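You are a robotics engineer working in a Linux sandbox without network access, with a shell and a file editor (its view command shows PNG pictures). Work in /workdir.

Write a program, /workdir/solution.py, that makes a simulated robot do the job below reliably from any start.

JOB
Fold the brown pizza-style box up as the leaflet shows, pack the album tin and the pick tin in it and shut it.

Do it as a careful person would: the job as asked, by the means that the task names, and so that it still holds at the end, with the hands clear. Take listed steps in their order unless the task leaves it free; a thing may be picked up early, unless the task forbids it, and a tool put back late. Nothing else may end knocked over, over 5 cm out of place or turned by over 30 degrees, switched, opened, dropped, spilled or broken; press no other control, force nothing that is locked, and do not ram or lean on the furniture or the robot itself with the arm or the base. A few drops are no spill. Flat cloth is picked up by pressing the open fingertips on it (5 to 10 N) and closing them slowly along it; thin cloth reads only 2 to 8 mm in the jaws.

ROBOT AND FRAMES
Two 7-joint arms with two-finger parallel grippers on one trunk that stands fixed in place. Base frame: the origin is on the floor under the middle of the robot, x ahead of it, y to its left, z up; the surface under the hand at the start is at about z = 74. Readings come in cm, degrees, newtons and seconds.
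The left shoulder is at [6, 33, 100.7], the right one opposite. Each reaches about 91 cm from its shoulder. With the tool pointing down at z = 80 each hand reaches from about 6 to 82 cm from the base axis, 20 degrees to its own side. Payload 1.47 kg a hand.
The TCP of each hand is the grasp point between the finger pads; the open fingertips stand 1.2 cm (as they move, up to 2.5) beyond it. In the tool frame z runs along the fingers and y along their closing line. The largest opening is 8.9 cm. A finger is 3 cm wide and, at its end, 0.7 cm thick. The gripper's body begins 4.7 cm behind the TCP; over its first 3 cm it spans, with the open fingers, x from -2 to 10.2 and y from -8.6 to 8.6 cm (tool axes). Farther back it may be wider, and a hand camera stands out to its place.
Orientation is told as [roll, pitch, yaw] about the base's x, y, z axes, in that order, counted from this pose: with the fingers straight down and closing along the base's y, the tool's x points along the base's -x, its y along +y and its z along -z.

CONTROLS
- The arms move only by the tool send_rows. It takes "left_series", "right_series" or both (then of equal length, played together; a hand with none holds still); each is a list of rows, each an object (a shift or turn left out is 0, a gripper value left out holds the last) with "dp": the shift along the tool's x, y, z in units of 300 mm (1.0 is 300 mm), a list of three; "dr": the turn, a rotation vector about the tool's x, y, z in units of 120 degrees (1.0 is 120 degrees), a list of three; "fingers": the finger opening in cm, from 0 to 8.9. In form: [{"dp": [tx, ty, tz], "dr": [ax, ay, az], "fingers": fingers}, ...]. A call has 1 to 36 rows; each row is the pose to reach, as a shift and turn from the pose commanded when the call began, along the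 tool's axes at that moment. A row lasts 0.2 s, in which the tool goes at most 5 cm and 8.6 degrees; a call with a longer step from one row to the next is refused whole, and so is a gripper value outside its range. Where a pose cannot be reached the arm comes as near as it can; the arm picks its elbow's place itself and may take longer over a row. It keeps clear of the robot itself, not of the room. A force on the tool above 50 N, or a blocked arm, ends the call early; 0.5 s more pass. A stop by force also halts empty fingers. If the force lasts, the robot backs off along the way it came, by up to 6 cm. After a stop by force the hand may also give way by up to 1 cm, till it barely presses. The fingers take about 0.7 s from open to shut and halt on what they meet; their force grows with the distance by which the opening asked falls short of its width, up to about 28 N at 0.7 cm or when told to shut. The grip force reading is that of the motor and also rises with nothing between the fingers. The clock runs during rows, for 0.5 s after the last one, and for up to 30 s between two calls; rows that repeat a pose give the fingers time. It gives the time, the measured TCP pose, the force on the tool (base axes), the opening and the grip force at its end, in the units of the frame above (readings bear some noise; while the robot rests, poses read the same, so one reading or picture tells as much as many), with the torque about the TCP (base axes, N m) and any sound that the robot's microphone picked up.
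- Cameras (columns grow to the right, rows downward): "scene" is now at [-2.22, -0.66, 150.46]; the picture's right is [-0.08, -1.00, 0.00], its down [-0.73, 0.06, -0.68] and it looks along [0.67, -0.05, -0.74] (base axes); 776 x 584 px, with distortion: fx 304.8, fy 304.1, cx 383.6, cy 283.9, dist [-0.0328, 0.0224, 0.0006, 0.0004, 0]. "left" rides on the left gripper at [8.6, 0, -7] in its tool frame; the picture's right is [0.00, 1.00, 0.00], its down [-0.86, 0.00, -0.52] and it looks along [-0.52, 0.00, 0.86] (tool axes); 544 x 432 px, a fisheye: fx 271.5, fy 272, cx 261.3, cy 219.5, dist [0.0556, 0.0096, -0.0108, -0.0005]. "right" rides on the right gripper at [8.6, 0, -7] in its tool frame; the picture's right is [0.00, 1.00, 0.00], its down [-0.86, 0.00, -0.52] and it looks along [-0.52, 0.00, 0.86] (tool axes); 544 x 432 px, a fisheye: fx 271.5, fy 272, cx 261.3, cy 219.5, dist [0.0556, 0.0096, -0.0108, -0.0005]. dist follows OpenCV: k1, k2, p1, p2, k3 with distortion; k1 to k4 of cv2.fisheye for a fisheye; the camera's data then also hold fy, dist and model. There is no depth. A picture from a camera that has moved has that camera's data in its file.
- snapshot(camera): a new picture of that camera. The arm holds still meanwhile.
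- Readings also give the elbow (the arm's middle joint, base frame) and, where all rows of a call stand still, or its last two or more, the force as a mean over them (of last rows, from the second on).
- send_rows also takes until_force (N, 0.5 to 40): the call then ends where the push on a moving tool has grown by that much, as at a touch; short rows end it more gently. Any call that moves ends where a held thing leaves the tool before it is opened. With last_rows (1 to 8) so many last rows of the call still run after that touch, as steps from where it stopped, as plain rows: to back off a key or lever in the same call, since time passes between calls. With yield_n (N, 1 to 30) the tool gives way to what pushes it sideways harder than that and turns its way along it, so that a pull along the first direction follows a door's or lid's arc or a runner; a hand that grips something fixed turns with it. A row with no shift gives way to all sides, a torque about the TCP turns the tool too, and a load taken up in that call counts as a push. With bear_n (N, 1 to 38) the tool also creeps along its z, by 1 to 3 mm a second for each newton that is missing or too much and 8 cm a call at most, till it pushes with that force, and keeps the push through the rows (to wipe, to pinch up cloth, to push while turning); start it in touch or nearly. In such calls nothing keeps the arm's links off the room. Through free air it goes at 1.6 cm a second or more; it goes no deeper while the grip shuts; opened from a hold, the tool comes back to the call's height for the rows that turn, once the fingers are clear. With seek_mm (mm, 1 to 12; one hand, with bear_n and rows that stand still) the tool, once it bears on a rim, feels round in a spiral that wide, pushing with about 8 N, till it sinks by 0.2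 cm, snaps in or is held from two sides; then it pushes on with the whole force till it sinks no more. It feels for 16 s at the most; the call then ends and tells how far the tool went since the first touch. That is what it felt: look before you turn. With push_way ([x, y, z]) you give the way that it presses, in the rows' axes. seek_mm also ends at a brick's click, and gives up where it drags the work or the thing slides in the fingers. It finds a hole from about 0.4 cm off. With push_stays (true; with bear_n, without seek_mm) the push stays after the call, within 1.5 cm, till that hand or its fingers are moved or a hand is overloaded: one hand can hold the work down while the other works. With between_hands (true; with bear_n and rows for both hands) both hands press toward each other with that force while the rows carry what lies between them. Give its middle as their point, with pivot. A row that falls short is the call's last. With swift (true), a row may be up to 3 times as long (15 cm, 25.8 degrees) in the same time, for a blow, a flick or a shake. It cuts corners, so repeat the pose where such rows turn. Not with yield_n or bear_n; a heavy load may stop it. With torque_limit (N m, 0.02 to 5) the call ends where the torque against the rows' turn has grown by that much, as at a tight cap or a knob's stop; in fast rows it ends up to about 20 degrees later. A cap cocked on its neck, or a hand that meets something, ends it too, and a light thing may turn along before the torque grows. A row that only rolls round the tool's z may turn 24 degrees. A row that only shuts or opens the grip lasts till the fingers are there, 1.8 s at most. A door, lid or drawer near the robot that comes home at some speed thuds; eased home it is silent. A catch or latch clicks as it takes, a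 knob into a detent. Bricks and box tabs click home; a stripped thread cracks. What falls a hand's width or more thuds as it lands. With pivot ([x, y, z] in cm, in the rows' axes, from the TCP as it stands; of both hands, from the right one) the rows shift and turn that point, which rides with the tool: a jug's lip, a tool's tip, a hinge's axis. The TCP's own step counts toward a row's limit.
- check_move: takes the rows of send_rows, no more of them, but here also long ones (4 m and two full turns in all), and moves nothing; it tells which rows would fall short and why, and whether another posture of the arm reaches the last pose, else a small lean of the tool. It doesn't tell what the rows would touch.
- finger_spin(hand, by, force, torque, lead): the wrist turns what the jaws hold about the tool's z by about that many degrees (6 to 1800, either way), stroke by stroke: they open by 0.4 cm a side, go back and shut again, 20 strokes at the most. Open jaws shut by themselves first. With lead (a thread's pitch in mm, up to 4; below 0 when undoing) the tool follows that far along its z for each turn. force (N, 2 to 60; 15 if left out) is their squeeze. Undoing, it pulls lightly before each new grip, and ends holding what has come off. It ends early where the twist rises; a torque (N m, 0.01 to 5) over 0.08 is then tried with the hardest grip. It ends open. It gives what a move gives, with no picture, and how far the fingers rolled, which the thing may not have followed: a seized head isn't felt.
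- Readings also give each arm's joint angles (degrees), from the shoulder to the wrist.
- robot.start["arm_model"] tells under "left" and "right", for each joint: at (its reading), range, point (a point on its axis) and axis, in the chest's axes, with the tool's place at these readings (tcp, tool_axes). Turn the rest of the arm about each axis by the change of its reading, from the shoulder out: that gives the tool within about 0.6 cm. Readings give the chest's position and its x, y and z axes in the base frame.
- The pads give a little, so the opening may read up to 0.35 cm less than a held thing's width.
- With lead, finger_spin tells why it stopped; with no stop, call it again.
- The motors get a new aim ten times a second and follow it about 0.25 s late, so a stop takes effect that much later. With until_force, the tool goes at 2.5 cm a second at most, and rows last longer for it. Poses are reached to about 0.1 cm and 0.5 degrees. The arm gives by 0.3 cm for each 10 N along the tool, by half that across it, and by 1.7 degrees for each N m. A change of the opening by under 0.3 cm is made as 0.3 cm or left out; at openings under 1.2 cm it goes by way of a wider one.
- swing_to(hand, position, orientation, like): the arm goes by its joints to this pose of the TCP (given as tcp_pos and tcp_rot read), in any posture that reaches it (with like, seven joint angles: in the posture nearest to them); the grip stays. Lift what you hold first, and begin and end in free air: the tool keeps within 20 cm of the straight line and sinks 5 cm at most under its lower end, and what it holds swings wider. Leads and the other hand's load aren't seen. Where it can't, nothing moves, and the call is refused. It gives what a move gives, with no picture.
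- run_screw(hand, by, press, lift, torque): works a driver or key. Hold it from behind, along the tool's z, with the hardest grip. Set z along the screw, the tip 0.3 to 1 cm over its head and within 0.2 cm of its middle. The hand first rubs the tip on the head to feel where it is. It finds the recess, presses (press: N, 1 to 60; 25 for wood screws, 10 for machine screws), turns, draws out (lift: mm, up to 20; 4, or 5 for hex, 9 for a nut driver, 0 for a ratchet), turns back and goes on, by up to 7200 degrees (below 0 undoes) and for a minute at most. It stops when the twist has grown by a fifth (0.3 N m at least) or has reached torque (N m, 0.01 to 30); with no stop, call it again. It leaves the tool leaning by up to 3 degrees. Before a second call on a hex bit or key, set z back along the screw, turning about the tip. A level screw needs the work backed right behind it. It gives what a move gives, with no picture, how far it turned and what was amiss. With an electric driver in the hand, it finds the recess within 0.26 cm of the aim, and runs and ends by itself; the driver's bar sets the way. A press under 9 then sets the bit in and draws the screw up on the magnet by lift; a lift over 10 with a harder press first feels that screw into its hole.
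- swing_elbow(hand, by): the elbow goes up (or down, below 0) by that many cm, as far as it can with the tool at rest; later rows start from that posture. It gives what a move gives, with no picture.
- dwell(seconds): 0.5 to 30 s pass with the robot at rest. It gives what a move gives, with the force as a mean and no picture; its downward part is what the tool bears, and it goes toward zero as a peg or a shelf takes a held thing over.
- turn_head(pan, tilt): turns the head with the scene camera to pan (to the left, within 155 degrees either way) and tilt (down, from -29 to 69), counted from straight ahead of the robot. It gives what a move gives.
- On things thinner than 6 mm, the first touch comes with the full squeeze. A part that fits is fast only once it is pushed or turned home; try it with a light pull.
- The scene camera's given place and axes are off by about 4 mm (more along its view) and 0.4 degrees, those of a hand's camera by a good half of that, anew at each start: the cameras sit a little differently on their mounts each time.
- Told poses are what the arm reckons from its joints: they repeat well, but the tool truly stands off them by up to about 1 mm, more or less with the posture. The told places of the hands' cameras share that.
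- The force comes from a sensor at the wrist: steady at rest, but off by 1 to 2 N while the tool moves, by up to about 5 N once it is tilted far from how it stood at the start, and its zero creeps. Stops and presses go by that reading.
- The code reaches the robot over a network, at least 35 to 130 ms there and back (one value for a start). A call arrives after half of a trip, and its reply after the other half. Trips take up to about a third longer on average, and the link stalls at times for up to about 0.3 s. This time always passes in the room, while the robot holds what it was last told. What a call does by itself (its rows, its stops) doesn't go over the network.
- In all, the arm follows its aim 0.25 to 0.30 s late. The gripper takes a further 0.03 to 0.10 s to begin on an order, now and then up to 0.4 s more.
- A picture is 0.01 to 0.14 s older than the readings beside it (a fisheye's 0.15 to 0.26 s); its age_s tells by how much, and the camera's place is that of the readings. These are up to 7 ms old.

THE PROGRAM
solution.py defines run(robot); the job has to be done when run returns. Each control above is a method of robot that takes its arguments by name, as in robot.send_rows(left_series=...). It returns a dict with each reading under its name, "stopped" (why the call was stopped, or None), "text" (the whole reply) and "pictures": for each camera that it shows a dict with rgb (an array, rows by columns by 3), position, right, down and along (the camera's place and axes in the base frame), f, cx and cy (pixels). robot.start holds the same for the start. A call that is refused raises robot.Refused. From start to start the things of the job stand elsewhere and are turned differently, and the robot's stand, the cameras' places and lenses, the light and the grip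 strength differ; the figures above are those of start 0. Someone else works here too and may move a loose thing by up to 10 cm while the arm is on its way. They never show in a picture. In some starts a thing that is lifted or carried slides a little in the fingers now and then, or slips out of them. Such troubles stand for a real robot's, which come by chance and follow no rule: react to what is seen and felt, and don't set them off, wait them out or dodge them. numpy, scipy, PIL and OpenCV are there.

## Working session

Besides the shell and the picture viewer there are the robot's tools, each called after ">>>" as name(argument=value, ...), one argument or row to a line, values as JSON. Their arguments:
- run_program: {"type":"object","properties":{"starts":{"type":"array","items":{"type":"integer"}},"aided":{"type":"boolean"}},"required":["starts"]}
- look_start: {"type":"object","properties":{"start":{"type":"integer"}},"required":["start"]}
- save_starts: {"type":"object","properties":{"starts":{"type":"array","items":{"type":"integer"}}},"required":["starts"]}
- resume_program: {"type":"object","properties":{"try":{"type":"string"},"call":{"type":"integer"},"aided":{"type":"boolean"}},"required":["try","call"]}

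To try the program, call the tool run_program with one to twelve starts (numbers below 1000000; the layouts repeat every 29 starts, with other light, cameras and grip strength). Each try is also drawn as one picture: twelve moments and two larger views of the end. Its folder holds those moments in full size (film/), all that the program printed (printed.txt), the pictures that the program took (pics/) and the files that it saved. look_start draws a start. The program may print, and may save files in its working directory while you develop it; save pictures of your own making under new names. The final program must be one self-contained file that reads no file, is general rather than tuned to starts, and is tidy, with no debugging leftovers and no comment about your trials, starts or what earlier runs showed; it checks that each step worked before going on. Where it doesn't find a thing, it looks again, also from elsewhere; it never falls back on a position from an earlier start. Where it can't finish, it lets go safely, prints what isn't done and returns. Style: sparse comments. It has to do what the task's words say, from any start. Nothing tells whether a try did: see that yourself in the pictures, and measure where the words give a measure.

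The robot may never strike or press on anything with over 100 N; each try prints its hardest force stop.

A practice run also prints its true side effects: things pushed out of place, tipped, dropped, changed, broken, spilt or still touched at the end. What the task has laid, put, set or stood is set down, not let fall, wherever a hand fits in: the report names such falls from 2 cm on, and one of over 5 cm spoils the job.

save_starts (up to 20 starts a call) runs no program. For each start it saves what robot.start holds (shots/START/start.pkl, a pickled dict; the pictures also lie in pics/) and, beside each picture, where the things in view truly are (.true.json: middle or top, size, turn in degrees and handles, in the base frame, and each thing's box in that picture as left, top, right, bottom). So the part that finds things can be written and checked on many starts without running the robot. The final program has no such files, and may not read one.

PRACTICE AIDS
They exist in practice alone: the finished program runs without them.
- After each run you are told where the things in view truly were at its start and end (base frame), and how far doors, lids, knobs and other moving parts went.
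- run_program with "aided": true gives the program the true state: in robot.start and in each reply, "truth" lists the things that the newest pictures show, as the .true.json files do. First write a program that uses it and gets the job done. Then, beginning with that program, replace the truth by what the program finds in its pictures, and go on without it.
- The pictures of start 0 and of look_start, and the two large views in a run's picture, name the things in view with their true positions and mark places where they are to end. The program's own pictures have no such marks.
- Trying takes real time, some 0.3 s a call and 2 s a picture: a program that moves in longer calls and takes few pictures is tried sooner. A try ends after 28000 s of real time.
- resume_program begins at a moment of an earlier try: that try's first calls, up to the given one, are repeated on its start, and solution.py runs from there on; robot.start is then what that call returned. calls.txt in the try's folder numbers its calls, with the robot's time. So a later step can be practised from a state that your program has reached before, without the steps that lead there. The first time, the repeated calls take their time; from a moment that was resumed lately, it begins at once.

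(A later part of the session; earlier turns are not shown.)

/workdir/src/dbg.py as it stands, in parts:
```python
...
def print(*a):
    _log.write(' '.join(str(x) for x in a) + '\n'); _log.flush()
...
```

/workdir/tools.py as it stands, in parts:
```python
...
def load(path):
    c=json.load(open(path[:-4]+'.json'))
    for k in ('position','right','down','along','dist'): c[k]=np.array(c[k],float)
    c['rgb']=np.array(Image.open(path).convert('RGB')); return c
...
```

```bash
cd /workdir; ls; cat src/motion.py; cat src/dbg.py | cut -c1-300; cat e2.py; cat p.sh; cat tools.py
```

```text
all_scene.png
e1.py
e2.py
kin.py
mont.py
p.sh
pics
runs
shots
solution.py
src
start0
tools.py
v.png
v1.png
v2.png
v3.png
import numpy as np
import cv2
from scipy.spatial.transform import Rotation

DOWN = np.diag([-1.0, 1.0, -1.0])
X, Y, Z = np.eye(3)


def unit(v):
    v = np.asarray(v, float)
    return v / np.linalg.norm(v)


def turn(axis, degrees):
    return Rotation.from_rotvec(unit(axis) * degrees, degrees=True).as_matrix()


def from_rpy(rpy):
    return Rotation.from_euler("xyz", rpy, degrees=True).as_matrix() @ DOWN


def to_rpy(R):
    return Rotation.from_matrix(R @ DOWN).as_euler("xyz", degrees=True)


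def rotvec(R):
    return Rotation.from_matrix(R).as_rotvec(degrees=True)


class Pose:
    def __init__(self, p, R, gap=None):
        self.p, self.R, self.gap = np.array(p, float), np.array(R, float), gap

    def shifted(self, d):
        return Pose(self.p + d, self.R, self.gap)

    def opened(self, gap):
        return Pose(self.p, self.R, gap)


def between(a, b, step, angle=8.0):
    w = rotvec(a.R.T @ b.R)
    n = int(max(np.linalg.norm(b.p - a.p) / step, np.linalg.norm(w) / angle) * 0.999) + 1
    gap = a.gap if b.gap is None else b.gap
    return [Pose(a.p + (b.p - a.p) * k / n, a.R @ Rotation.from_rotvec(w * k / n, degrees=True).as_matrix(), gap)
            for k in range(1, n + 1)]


def tool(z, x):
    z = unit(z)
    x = unit(np.array(x, float) - z * np.dot(x, z))
    return np.column_stack([x, np.cross(z, x), z])


def at(point, R, local, gap=None):
    return Pose(np.array(point) - R @ np.array(local, float), R, gap)


class Arm:
    def __init__(self, model, chest):
        self.zero, self.limits = np.array(model["at"]), np.array(model["range"])
        self.points, self.axes = np.array(model["point"]) + chest, [unit(a) for a in model["axis"]]
        self.tcp, self.R = np.array(model["tcp"]) + chest, np.array(model["tool_axes"]).T

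    def forward(self, q):
        R, t, points, axes = np.eye(3), np.zeros(3), [], []
        for point, axis, angle in zip(self.points, self.axes, np.radians(q - self.zero)):
            points.append(R @ point + t)
            axes.append(R @ axis)
            Q = cv2.Rodrigues(axis * angle)[0]
            t, R = t + R @ (point - Q @ point), R @ Q
        return R @ self.tcp + t, R @ self.R, np.array(points), np.array(axes)

    def joints(self, pose):
        """Joint angles for a pose with the elbow up."""
        q = np.array([0.0, 20, 0, 100, 0, 60, 0])
        for i in range(40):
            p, R, points, axes = self.forward(q)
            error = np.r_[pose.p - p, 20 * np.radians(rotvec(pose.R @ R.T))]
            J = np.vstack([np.cross(axes, p - points).T, 20 * axes.T, 10 * np.eye(7)[2]])
            d = J.T @ np.linalg.solve(J @ J.T + np.eye(7), np.r_[error, -10 * np.radians(q[2])])
            q += np.degrees(d) * min(1, 0.4 / max(np.abs(d).max(), 1e-9))
        q[6] = (q[6] + 180) % 360 - 180
        return np.clip(q, *self.limits.T)


class Rig:
    def __init__(self, robot):
        self.robot = robot
        self.now = robot.start
        self.aim = {h: self.pose(h) for h in ("left", "right")}
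        self.arms = {h: Arm(ARM_MODEL[h] if "arm_model" not in robot.start else robot.start["arm_model"][h], np.array([0, 0, 100.7])) for h in self.aim}

    def pose(self, hand):
        return Pose(self.now[hand + "_tcp_pos"], from_rpy(self.now[hand + "_tcp_rot"]), self.now[hand + "_width"])

    def force(self, hand):
        return np.array(self.now[hand + "_wrist_force"])

    def rows(self, hand, poses):
        a = self.aim[hand]
        rows = []
        for q in poses:
            row = {"dp": (a.R.T @ (q.p - a.p) / 30).tolist(), "dr": (rotvec(a.R.T @ q.R) / 120).tolist()}
            if q.gap is not None and q.gap != a.gap:
                row["fingers"] = float(np.clip(q.gap, 0, 8.9))
            elif rows and "fingers" in rows[-1]:
                row["fingers"] = float(np.clip(a.gap, 0, 8.9)) if q.gap is not None else rows[-1]["fingers"]
            rows.append(row)
        return rows

    def play(self, tracks, **options):
        n = max(len(t) for t in tracks.values())
        tracks = {h: t + t[-1:] * (n - len(t)) for h, t in tracks.items()}
        for i in range(0, n, 36):
            part = {h: t[i:i + 36] for h, t in tracks.items()}
            self.now = self.robot.send_rows(**{h + "_series": self.rows(h, t) for h, t in part.items()}, **options)
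            for h, t in part.items():
                gap = self.aim[h].gap if t[-1].gap is None else t[-1].gap
                self.aim[h] = (self.pose(h) if self.now["stopped"] else t[-1]).opened(gap)
            if self.now["stopped"]:
                return self.now["stopped"]
            extra = [l for l in self.now["text"].split("\n")[21:] if "joints allow" not in l and not l.startswith(("head pan", "truth", "chest"))]
            if extra:
                print("   NOTE", str(extra)[:400])

    def track(self, hand, poses, step=4.0, angle=8.0):
        out = [self.aim[hand]]
        for q in poses:
            out += between(out[-1], q, step, angle)
        return out[1:]

    def move(self, hand, *poses, step=4.0, angle=8.0, **options):
        return self.play({hand: self.track(hand, poses, step, angle)}, **options)

    def grip(self, hand, gap):
        return self.play({hand: [self.aim[hand].opened(gap)]})

    def swing(self, hand, q):
        like = self.arms[hand].joints(q).tolist()
        self.now = self.robot.swing_to(hand=hand, position=q.p.tolist(), orientation=to_rpy(q.R).tolist(), like=like)
        self.aim[hand] = Pose(q.p, q.R, self.aim[hand].gap)

    def resync(self, hand):
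        self.aim[hand] = self.pose(hand).opened(self.aim[hand].gap)

    def picture(self, camera):
        self.shot = self.robot.snapshot(camera=camera)
        return self.shot["pictures"][camera]

np.set_printoptions(precision=2, suppress=True, linewidth=200)
def say(rig, tag='', hands=('left','right')):
    r = rig.now
    print(f"[{r['clock']:.1f}] {tag} stop={r['stopped']}", {k: v for k, v in r.items() if 'sound' in k or 'heard' in k} or '')
    for h in hands:
        print('    ', h[0], r[h+'_tcp_pos'], r[h+'_tcp_rot'], 'err', rig.pose(h).p - rig.aim[h].p, 'F', r[h+'_wrist_force'], 'w', r[h+'_width'], r[h+'_finger_force'], 'q', np.round(r[h+'_joint angles']).astype(int))
def angles(rig, cam='scene'):
    rig.picture(cam)
    T = rig.shot.get('truth') or []
    if isinstance(T, dict): T = T['things']
    out = []
    for t in T:
        n = t['name'].replace('brown pizza-style box', '').strip()
        if 'now' in t: out.append(f"{n}={t['now']:.0f}")
        elif n in ('', 'album tin', 'pick tin'): out.append(f"{n or 'BOX'} {t['centre']} {t['yaw']} t{t['tilt']}")
    print('   TRUTH', '; '.join(out))
    return T
ARM_MODEL = {'left': {'at': [40.83, -7.61, -11.68, 115.58, -1.67, 71.77, -150.18], 'range': [[-175.0, 175.0], [-116.0, 118.0], [-175.0, 175.0], [-3.0, 181.0], [-175.0, 175.0], [-95.0, 178.0], [-175.0, 175.0]], 'point': [[6.0, 33.0, 0.0], [6.0, 33.0, 0.0], [3.07, 35.54, 29.04], [7.62, 33.01, 29.72], 
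_log = open('log.txt', 'w')
def print(*a):
    _log.write(' '.join(str(x) for x in a) + '\n'); _log.flush()
def true_frame(rig, cam='scene'):
    T = {t['name'].replace('brown pizza-style box', '').strip(): t for t in angles(rig, cam)}
    c = np.array(T['']['centre']); yaw = T['']['yaw'] + 180
    for n, t in T.items():
        if n in ('back wall', 'lid', 'front wall', 'inner wall', 'lid flap'):
            a = np.array(t['axis']) * (1 if n in ('front wall', 'inner wall') else -1); yaw = np.degrees(np.arctan2(a[1], a[0])); break
    return np.array([c[0], c[1], 74.0]), turn(Z, yaw)

def run(robot):
    rig = Rig(robot)
    O = np.array([61.17, -7.5, 74.0]); B = turn(Z, 0.7)
    W = lambda u, v, z: O + B @ np.array([u, v, z])
    RL = tool(-Z, X); R = tool([0.6, 0.3, -0.707], X)
    rig.swing('left', Pose([55, 10, 98], RL))
    rig.swing('right', Pose([38, -30, 90], R)); say(rig)
    for force, step in ((8, 0.5), (15, 2), (4, 1), (8, 1)):
        d = min(5, O[0] - 48)
        if d < 0.5: break
        rig.move('left', at(W(0, -4, 0.9), RL, [0, 0, 1.2], 8.9))
        rig.play({'left': [rig.aim['left']] * 4}, bear_n=force); rig.resync('left')
        rig.move('left', rig.aim['left'].shifted([-d, 0, 0]), step=step, bear_n=force); say(rig, f'dragged {d} {force} {step}', ['left']); rig.resync('left')
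        rig.move('left', rig.aim['left'].shifted([0, 0, 3]))
        O, B = true_frame(rig, 'scene')
    RL = tool([0, -0.55, -1], X)
    def hold(u, v):
        rig.move('left', rig.aim['left'].shifted([0, 0, 6])); rig.resync('left')
        rig.move('left', at(W(u, v, 6), RL, [0, 0, 2.5], 0.0), at(W(u, v, 0.9), RL, [0, 0, 2.5], 0.0))
        rig.play({'left': [rig.aim['left']] * 5}, bear_n=15, push_stays=True, push_way=(RL.T @ -Z).tolist()); say(rig, 'hold', ['left']); rig.resync('left')
    hold(3, -15)
    tip = np.array([1.47, 0, 2.45])
    R = tool([0.707, 0, -0.707], X)
    def arc(t, u, v, r, off=0.15):
        t = np.radians(t)
        return at(W(u - r * np.cos(t) - off * np.sin(t), v, 0.15 + r * np.sin(t) - off * np.cos(t)), R, tip, 0.0)
    def fold(u, v, r, tops):
        a = arc(0, u, v, r)
        rig.move('right', a.shifted([-4, 0, 8]), a.shifted([-4, 0, -1.5]), a.shifted([0, 0, -1.5])); say(rig, 'under', ['right'])
        rig.play({'right': [arc(t, u, v, r) for t in np.arange(-10, tops[0] + 1, 10)]})
        for t in tops:
            rig.play({'right': [arc(t, u, v, r)] * 3}); print(t, rig.force('right')); angles(rig, 'right')
            if np.linalg.norm(rig.force('right')) > 10: break
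        robot.dwell(seconds=5)
        rig.play({'right': [arc(t, u, v, r) for t in np.arange(t, 50, -10)]}); angles(rig, 'right')
        rig.move('right', rig.aim['right'].shifted([-3, 0, 6]))
    fold(-8.7, -22, 3.4, (120, 135, 145, 155, 165, 175, 185))
    hold(3, 3)
    fold(-9.2, -2, 4.2, (130, 140, 145, 150, 155, 160, 165))
    O, B = true_frame(rig, 'right')
    # back ear, pushed round by an upright finger
    s = np.radians(77); up = np.array([-np.cos(s), 0, np.sin(s)]); inn = np.array([np.sin(s), 0, np.cos(s)])
    R = tool(-Z, [0.7, -0.7, 0]); tip = np.array([0, 0, 2.45])
    def ear(t, r=4.0, off=1.6):
        t = np.radians(t)
        d = -Y * np.cos(t) + inn * np.sin(t); n = -Y * np.sin(t) - inn * np.cos(t)
        p = np.array([-9.2, -7.3, 0.15]) + up * 2.5 + r * d + off * n
        return at(W(p[0], p[1], 1.5), R, tip, 0.0)
    rig.move('right', ear(-15).shifted([0, 0, 8]), ear(-15))
    last = -15
    for t in (45, 90, 120, 135, 150, 165, 180):
        rig.play({'right': [ear(x) for x in np.arange(last, t + 1, 7.5)] + [ear(t)] * 2}); print('ear', t, rig.force('right')); angles(rig, 'right'); last = t
        if np.linalg.norm(rig.force('right')) > 8: break
    robot.dwell(seconds=5)
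    rig.play({'right': [ear(x) for x in np.arange(last, 50, -10)]}); angles(rig, 'right')
    rig.move('right', rig.aim['right'].shifted([0, 0, 12])); angles(rig, 'right')
#!/bin/bash
d=$(ls -d runs/* | tail -1); [ -n "$1" ] && d=$(ls -d runs/$1*)
echo $d; grep -v '^[. ]*$' $d/printed.txt $d/log.txt -h | sed 's/the force on the tool changed.*/TOUCH/; s/stop=None//; s/album tin.*pick tin [^;]*;//' | sed -E "s/ [a-z ]+=-?0(;|$)//g" | cut -c1-${2:-240}
import numpy as np, cv2, json
from PIL import Image
def load(path):
    c=json.load(open(path[:-4]+'.json'))
    for k in ('position','right','down','along','dist'): c[k]=np.array(c[k],float)
    c['rgb']=np.array(Image.open(path).convert('RGB')); return c
def project(c,P):
    d=np.asarray(P,float)-c['position']
    x,y,z=d@c['right'],d@c['down'],d@c['along']; k=c['dist']
    if c['model']=='fisheye':
        r=np.hypot(x,y)+1e-9; t=np.arctan2(r,z); t2=t*t
        s=t*(1+t2*(k[0]+t2*(k[1]+t2*(k[2]+t2*k[3]))))/r
        a,b=x*s,y*s
    else:
        x,y=x/z,y/z; r2=x*x+y*y; s=1+r2*(k[0]+r2*(k[1]+r2*k[4]))
        a=x*s+2*k[2]*x*y+k[3]*(r2+2*x*x); b=y*s+k[2]*(r2+2*y*y)+2*k[3]*x*y
    return np.stack([c['cx']+c['f']*a,c['cy']+c['fy']*b],-1)
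def rect(c,o,ex,ey,xr,yr,res):
    xs=np.arange(xr[0],xr[1],1/res)+.5/res; ys=np.arange(yr[0],yr[1],1/res)+.5/res
    X,Y=np.meshgrid(xs,ys)
    P=np.array(o)+X[...,None]*np.array(ex)+Y[...,None]*np.array(ey)
    uv=project(c,P).astype(np.float32)
    return cv2.remap(c['rgb'],uv[...,0],uv[...,1],cv2.INTER_CUBIC)
def grid(im,xr,yr,res,step=1,lab=2):
    im=im.copy(); ov=im.copy()
    for x in np.arange(np.ceil(xr[0]),xr[1],step):
        i=int(round((x-xr[0])*res)); cv2.line(ov,(i,0),(i,im.shape[0]),(0,0,255) if x%5 else (255,0,0),1)
    for y in np.arange(np.ceil(yr[0]),yr[1],step):
        i=int(round((y-yr[0])*res)); cv2.line(ov,(0,i),(im.shape[1],i),(0,0,255) if y%5 else (255,0,0),1)
    im=cv2.addWeighted(im,.75,ov,.25,0)
    for x in np.arange(np.ceil(xr[0]),xr[1],step):
        if x%lab==0: cv2.putText(im,f'{x:.0f}',(int((x-xr[0])*res)-6,12),0,.4,(255,0,0),1)
    for y in np.arange(np.ceil(yr[0]),yr[1],step):
        if y%lab==0: cv2.putText(im,f'{y:.0f}',(0,int((y-yr[0])*res)+4),0,.4,(255,0,0),1)
    return im
```

View /workdir/start0/pics/000_scene.png

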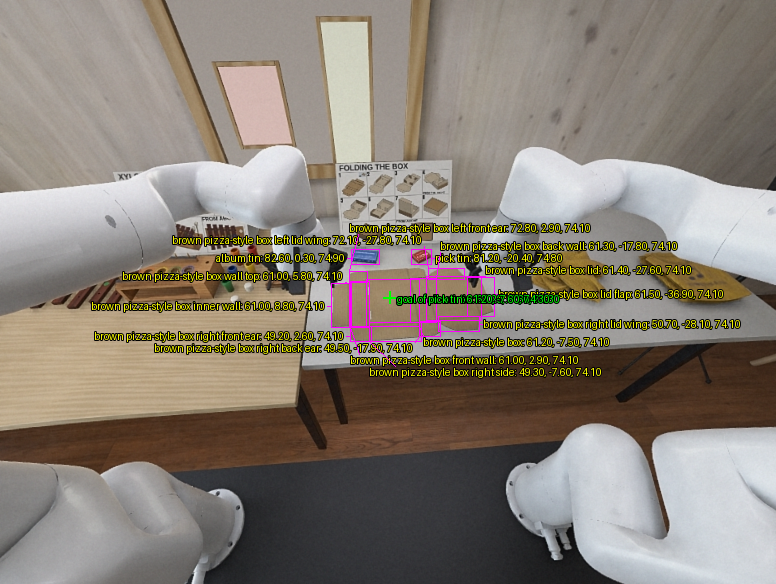

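```bash
cd /workdir; ls runs runs/003*/pics; cat mont.py; cat kin.py | cut -c1-250; cat e1.py | head -60; python3 -c "
import json
t=json.load(open('shots/0/pics/000_scene.true.json'))
print(json.dumps(t)[:5000])"
```

```text
runs:
003_start0
004_start0
005_start0
006_start0
007_start0
008_start0
009_start0
010_start0
011_start0
012_start0
013_start0
014_start0
015_start0

runs/003_start0/pics:
000_left.json
000_left.png
000_right.json
000_right.png
000_scene.json
000_scene.png
003_right.json
003_right.png
006_right.json
006_right.png
008_right.json
008_right.png
010_right.json
010_right.png
013_right.json
013_right.png
015_right.json
015_right.png
017_right.json
017_right.png
020_right.json
020_right.png
024_left.json
024_left.png
025_right.json
025_right.png
026_scene.json
026_scene.png
028_left.json
028_left.png
029_scene.json
029_scene.png
031_left.json
031_left.png
032_scene.json
032_scene.png
import sys
from PIL import Image, ImageDraw
def mont(files,out,cols=2,scale=1.5,rot=0):
    ims=[Image.open(f).convert('RGB') for f in files]
    ims=[im.rotate(rot) for im in ims]
    w=int(544*scale);h=int(432*scale)
    W=Image.new('RGB',(w*cols,h*((len(ims)+cols-1)//cols)))
    for i,(im,f) in enumerate(zip(ims,files)):
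        s=min(w/im.width,h/im.height)
        im=im.resize((int(im.width*s),int(im.height*s)),Image.LANCZOS)
        ImageDraw.Draw(im).text((3,3),f.split('/')[-1],fill=(255,0,0))
        W.paste(im,(w*(i%cols),h*(i//cols)))
    W.save(out)
if __name__=='__main__':
    mont(sys.argv[4:],sys.argv[1],int(sys.argv[2]),float(sys.argv[3]))
import numpy as np, pickle
from scipy.spatial.transform import Rotation
class Arm:
    def __init__(s, model, chest=(0,0,100.7)):
        s.at=np.array(model['at']); s.lim=np.array(model['range']); s.pt=np.array(model['point'])+chest; s.ax=np.array(model['axis']); s.ax/=np.linalg.norm(s.ax,axis=1)[:,None]
        s.tcp=np.array(model['tcp'])+chest; s.R=np.array(model['tool_axes']).T
    def fk(s,q):
        R=np.eye(3); t=np.zeros(3); P=[];A=[]
        for i in range(7):
            P.append(R@s.pt[i]+t); A.append(R@s.ax[i])
            Q=Rotation.from_rotvec(s.ax[i]*np.radians(q[i]-s.at[i])).as_matrix()
            t=t+R@(s.pt[i]-Q@s.pt[i]); R=R@Q
        return R@s.tcp+t,R@s.R,np.array(P),np.array(A)
    def ik(s,p,R,q0,rest=None,n=100):
        q=np.array(q0,float)
        for it in range(n):
            pp,RR,P,A=s.fk(q)
            e=np.r_[p-pp,20*Rotation.from_matrix(R@RR.T).as_rotvec()]
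            J=np.vstack([np.cross(A,pp-P).T,20*A.T])
            Ji=J.T@np.linalg.inv(J@J.T+1.0*np.eye(6))
            d=Ji@e
            if rest is not None and it<n-10: d+=(np.eye(7)-Ji@J)@np.radians(np.array(rest)-q)*np.array([1,1,1,1,1,1,1])*.1
            d*=min(1,.3/max(abs(d).max(),1e-9))
            q=np.clip(q+np.degrees(d),s.lim[:,0],s.lim[:,1])
        return q,np.linalg.norm(e)
st=pickle.load(open('/workdir/shots/0/start.pkl','rb'))
ARMS={h:Arm(st['arm_model'][h]) for h in ('left','right')}

def run(robot):
    rig = Rig(robot)
    for g in (8.9, 7, 5, 3.5, 2, 1.2, 0):
        rig.move('right', Pose([44, -22, 77.2], DOWN, g)); 
        rig.play({'right':[rig.aim['right']]*3})
        f0 = rig.force('right')
        rig.move('right', Pose([44, -22, 74.5], DOWN, g), step=0.15, until_force=3)
        say(rig, f'gap {g}', ['right'])
        if g == 8.9: print(rig.now['text'])
    rig.move('right', Pose([50, -12, 90], DOWN, 0))
    # left camera looks along -y
    R = turn(X, -90) @ turn(Y, 31.2) @ DOWN
    cam = np.array([50, 12, 94.])
    rig.move('left', Pose(cam - R @ np.array([8.6, 0, -7]) + [0, 8, 0], R))
    rig.move('left', Pose(cam - R @ np.array([8.6, 0, -7]), R))
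    say(rig, 'look')
    for yaw in (0, 90):
        for g in (0, 4, 8.9):
            rig.move('right', Pose([50, -12, 90], turn(Z, yaw) @ DOWN, g)); rig.play({'right':[rig.aim['right']]*3})
            say(rig, 'pose'); rig.picture('left')
    rig.move('right', Pose([50, -6, 95], turn(Z, 90) @ DOWN, 0));rig.play({'right':[rig.aim['right']]*3}); say(rig, 'pose'); rig.picture('left')
    rig.move('right', Pose([50, -6, 95], turn(Z, 0) @ DOWN, 0)); say(rig, 'pose'); rig.picture('left')
    rig.move('right', Pose([50, -22, 82], turn(Z, 0) @ DOWN, 0)); say(rig, 'pose'); rig.picture('left')
    rig.move('right', Pose([50, -22, 82], turn(Z, 90) @ DOWN, 0)); say(rig, 'pose'); rig.picture('left')
    print(angles(rig))
{"time_s": 0.0, "things": [{"name": "brown pizza-style box", "centre": [61.2, -7.5, 74.1], "size": [18.3, 15.3, 0.3], "yaw": -179.0, "tilt": 0, "foot_top_z": [74.0, 74.3], "box": [366, 279, 419, 326]}, {"name": "album tin", "centre": [82.6, 0.3, 74.9], "size": [9.4, 5.4, 1.8], "yaw": -102.0, "tilt": 0, "foot_top_z": [74.0, 75.8], "box": [351, 249, 379, 264]}, {"name": "brown pizza-style box inside", "top": [61.2, -7.6, 74.3], "size": [15.6, 11.6], "yaw": -179.0}, {"name": "pick tin", "centre": [81.2, -20.4, 74.8], "size": [6.0, 4.4, 1.6], "yaw": 120.0, "tilt": 0, "foot_top_z": [74.0, 75.6], "box": [411, 249, 431, 264]}, {"name": "brown pizza-style box right lid wing", "centre": [50.7, -28.1, 74.1], "handles": [[49.0, -29.3, 74.1]], "moves": "turns", "axis": [-0.01, 1.0, 0.0], "pivot": [52.7, -27.7, 74.1], "now": 0.0, "shut_open": [90.0, 0.0], "box": [438, 316, 479, 331]}, {"name": "brown pizza-style box right back ear", "centre": [49.5, -17.9, 74.1], "handles": [[49.9, -20.1, 74.1]], "moves": "turns", "axis": [-1.0, -0.01, 0.0], "pivot": [49.4, -14.9, 74.1], "now":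 0.0, "shut_open": [90.0, 0.0], "box": [419, 321, 440, 336]}, {"name": "brown pizza-style box right front ear", "centre": [49.2, 2.6, 74.1], "handles": [[49.6, 4.9, 74.1]], "moves": "turns", "axis": [1.0, 0.01, 0.0], "pivot": [49.2, -0.3, 74.1], "now": -0.0, "shut_open": [90.0, 0.0], "box": [350, 326, 371, 341]}, {"name": "brown pizza-style box lid", "centre": [61.4, -27.6, 74.1], "moves": "turns", "axis": [-1.0, -0.01, 0.0], "pivot": [61.3, -20.4, 74.1], "now": 0.0, "shut_open": [90.0, 0.0], "box": [426, 276, 481, 320]}, {"name": "brown pizza-style box inner wall", "centre": [61.0, 8.8, 74.1], "handles": [[60.9, 10.6, 74.1]], "moves": "turns", "axis": [1.0, 0.01, 0.0], "pivot": [61.0, 6.2, 74.1], "now": -0.0, "shut_open": [90.0, 0.0], "box": [331, 283, 349, 327]}, {"name": "brown pizza-style box wall top", "centre": [61.0, 5.8, 74.1], "moves": "turns", "axis": [1.0, 0.01, 0.0], "pivot": [61.0, 5.5, 74.1], "now": -0.0, "shut_open": [90.0, 0.0], "box": [349, 283, 351, 326]}, {"name": "brown pizza-style box lid flap", "centre": [61.5, -36.9, 74.1], "handles": [[61.6, -38.4, 74.1]], "moves": "turns", "axis": [-1.0, -0.01, 0.0], "pivot": [61.5, -34.7, 74.1], "now": 0.0, "shut_open": [90.0, 0.0], "box": [467, 277, 494, 316]}, {"name": "brown pizza-style box front wall", "centre": [61.0, 2.9, 74.1], "moves": "turns", "axis": [1.0, 0.01, 0.0], "pivot": [61.1, 0.2, 74.1], "now": -0.0, "shut_open": [90.0, 0.0], "box": [350, 281, 369, 327]}, {"name": "brown pizza-style box back wall", "centre": [61.3, -17.8, 74.1], "moves": "turns", "axis": [-1.0, -0.01, 0.0], "pivot": [61.3, -15.1, 74.1], "now": -0.0, "shut_open": [90.0, 0.0], "box": [410, 278, 436, 322]}, {"name": "brown pizza-style box right side", "centre": [49.3, -7.6, 74.1], "moves": "turns", "axis": [-0.01, 1.0, 0.0], "pivot":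 [52.0, -7.6, 74.1], "now": -0.0, "shut_open": [90.0, 0.0], "box": [369, 322, 421, 341]}, {"name": "brown pizza-style box left lid wing", "centre": [72.1, -27.8, 74.1], "handles": [[73.8, -29.0, 74.1]], "moves": "turns", "axis": [0.01, -1.0, 0.0], "pivot": [70.1, -27.5, 74.1], "now": 0.0, "shut_open": [90.0, 0.0], "box": [428, 268, 464, 279]}, {"name": "brown pizza-style box left front ear", "centre": [72.8, 2.9, 74.1], "handles": [[71.8, 5.2, 74.1]], "moves": "turns", "axis": [1.0, 0.01, 0.0], "pivot": [72.9, 0.0, 74.1], "now": -0.0, "shut_open": [90.0, 0.0], "box": [349, 271, 367, 282]}]}
```

View /workdir/all_scene.png

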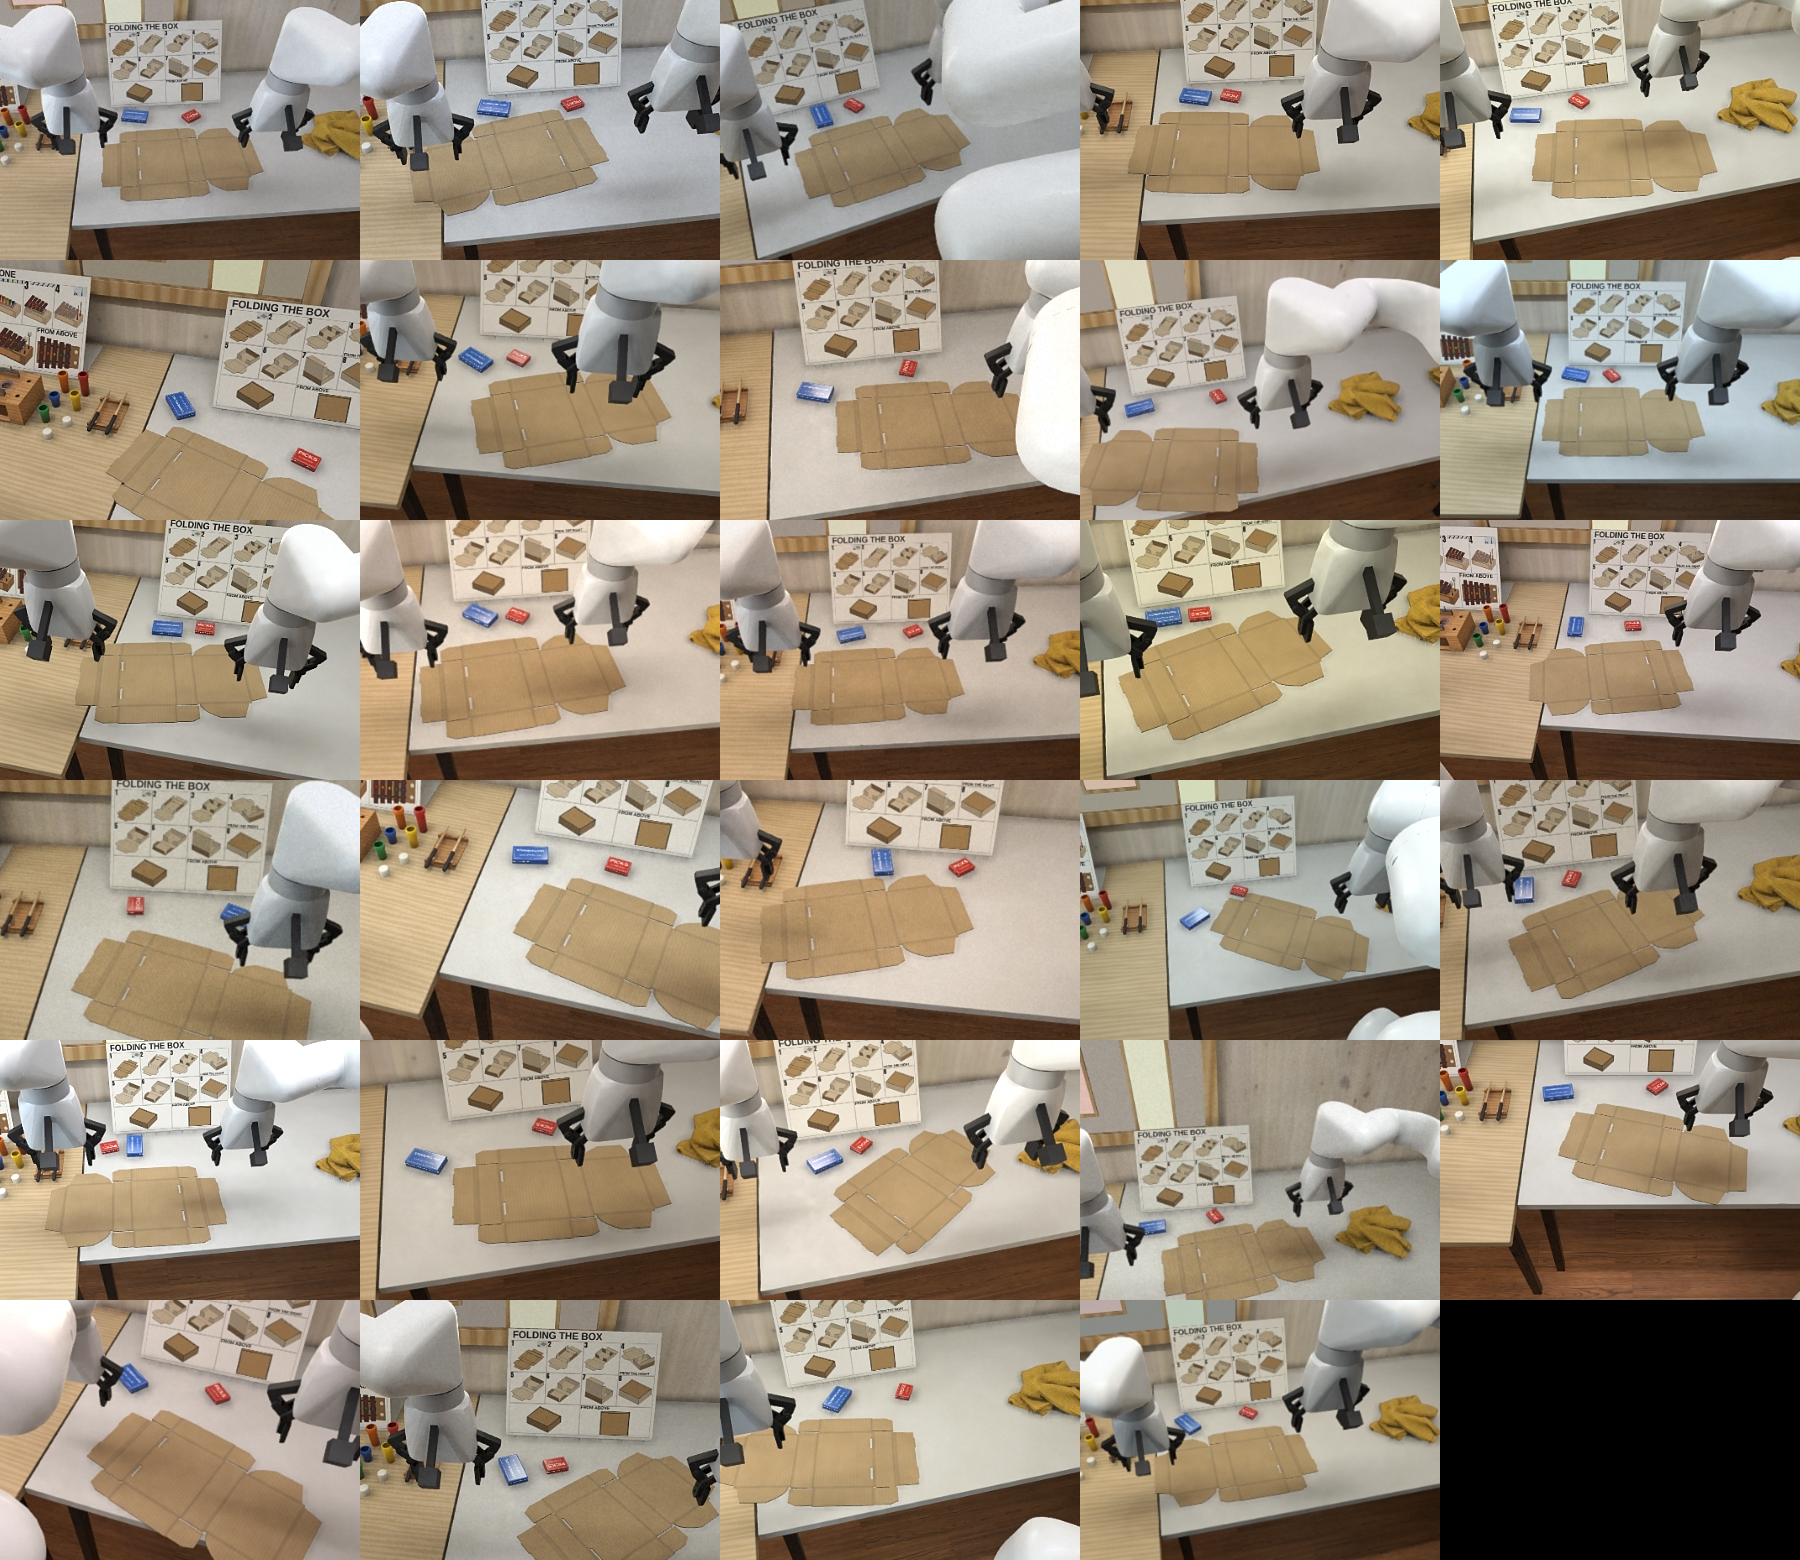

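```bash
cd /workdir; python3 mont.py v.png 3 1.1 runs/003_start0/pics/0{03,06,08,10,13,15,17,20}_right.png runs/003_start0/pics/026_scene.png
```

```text
(no output)
```

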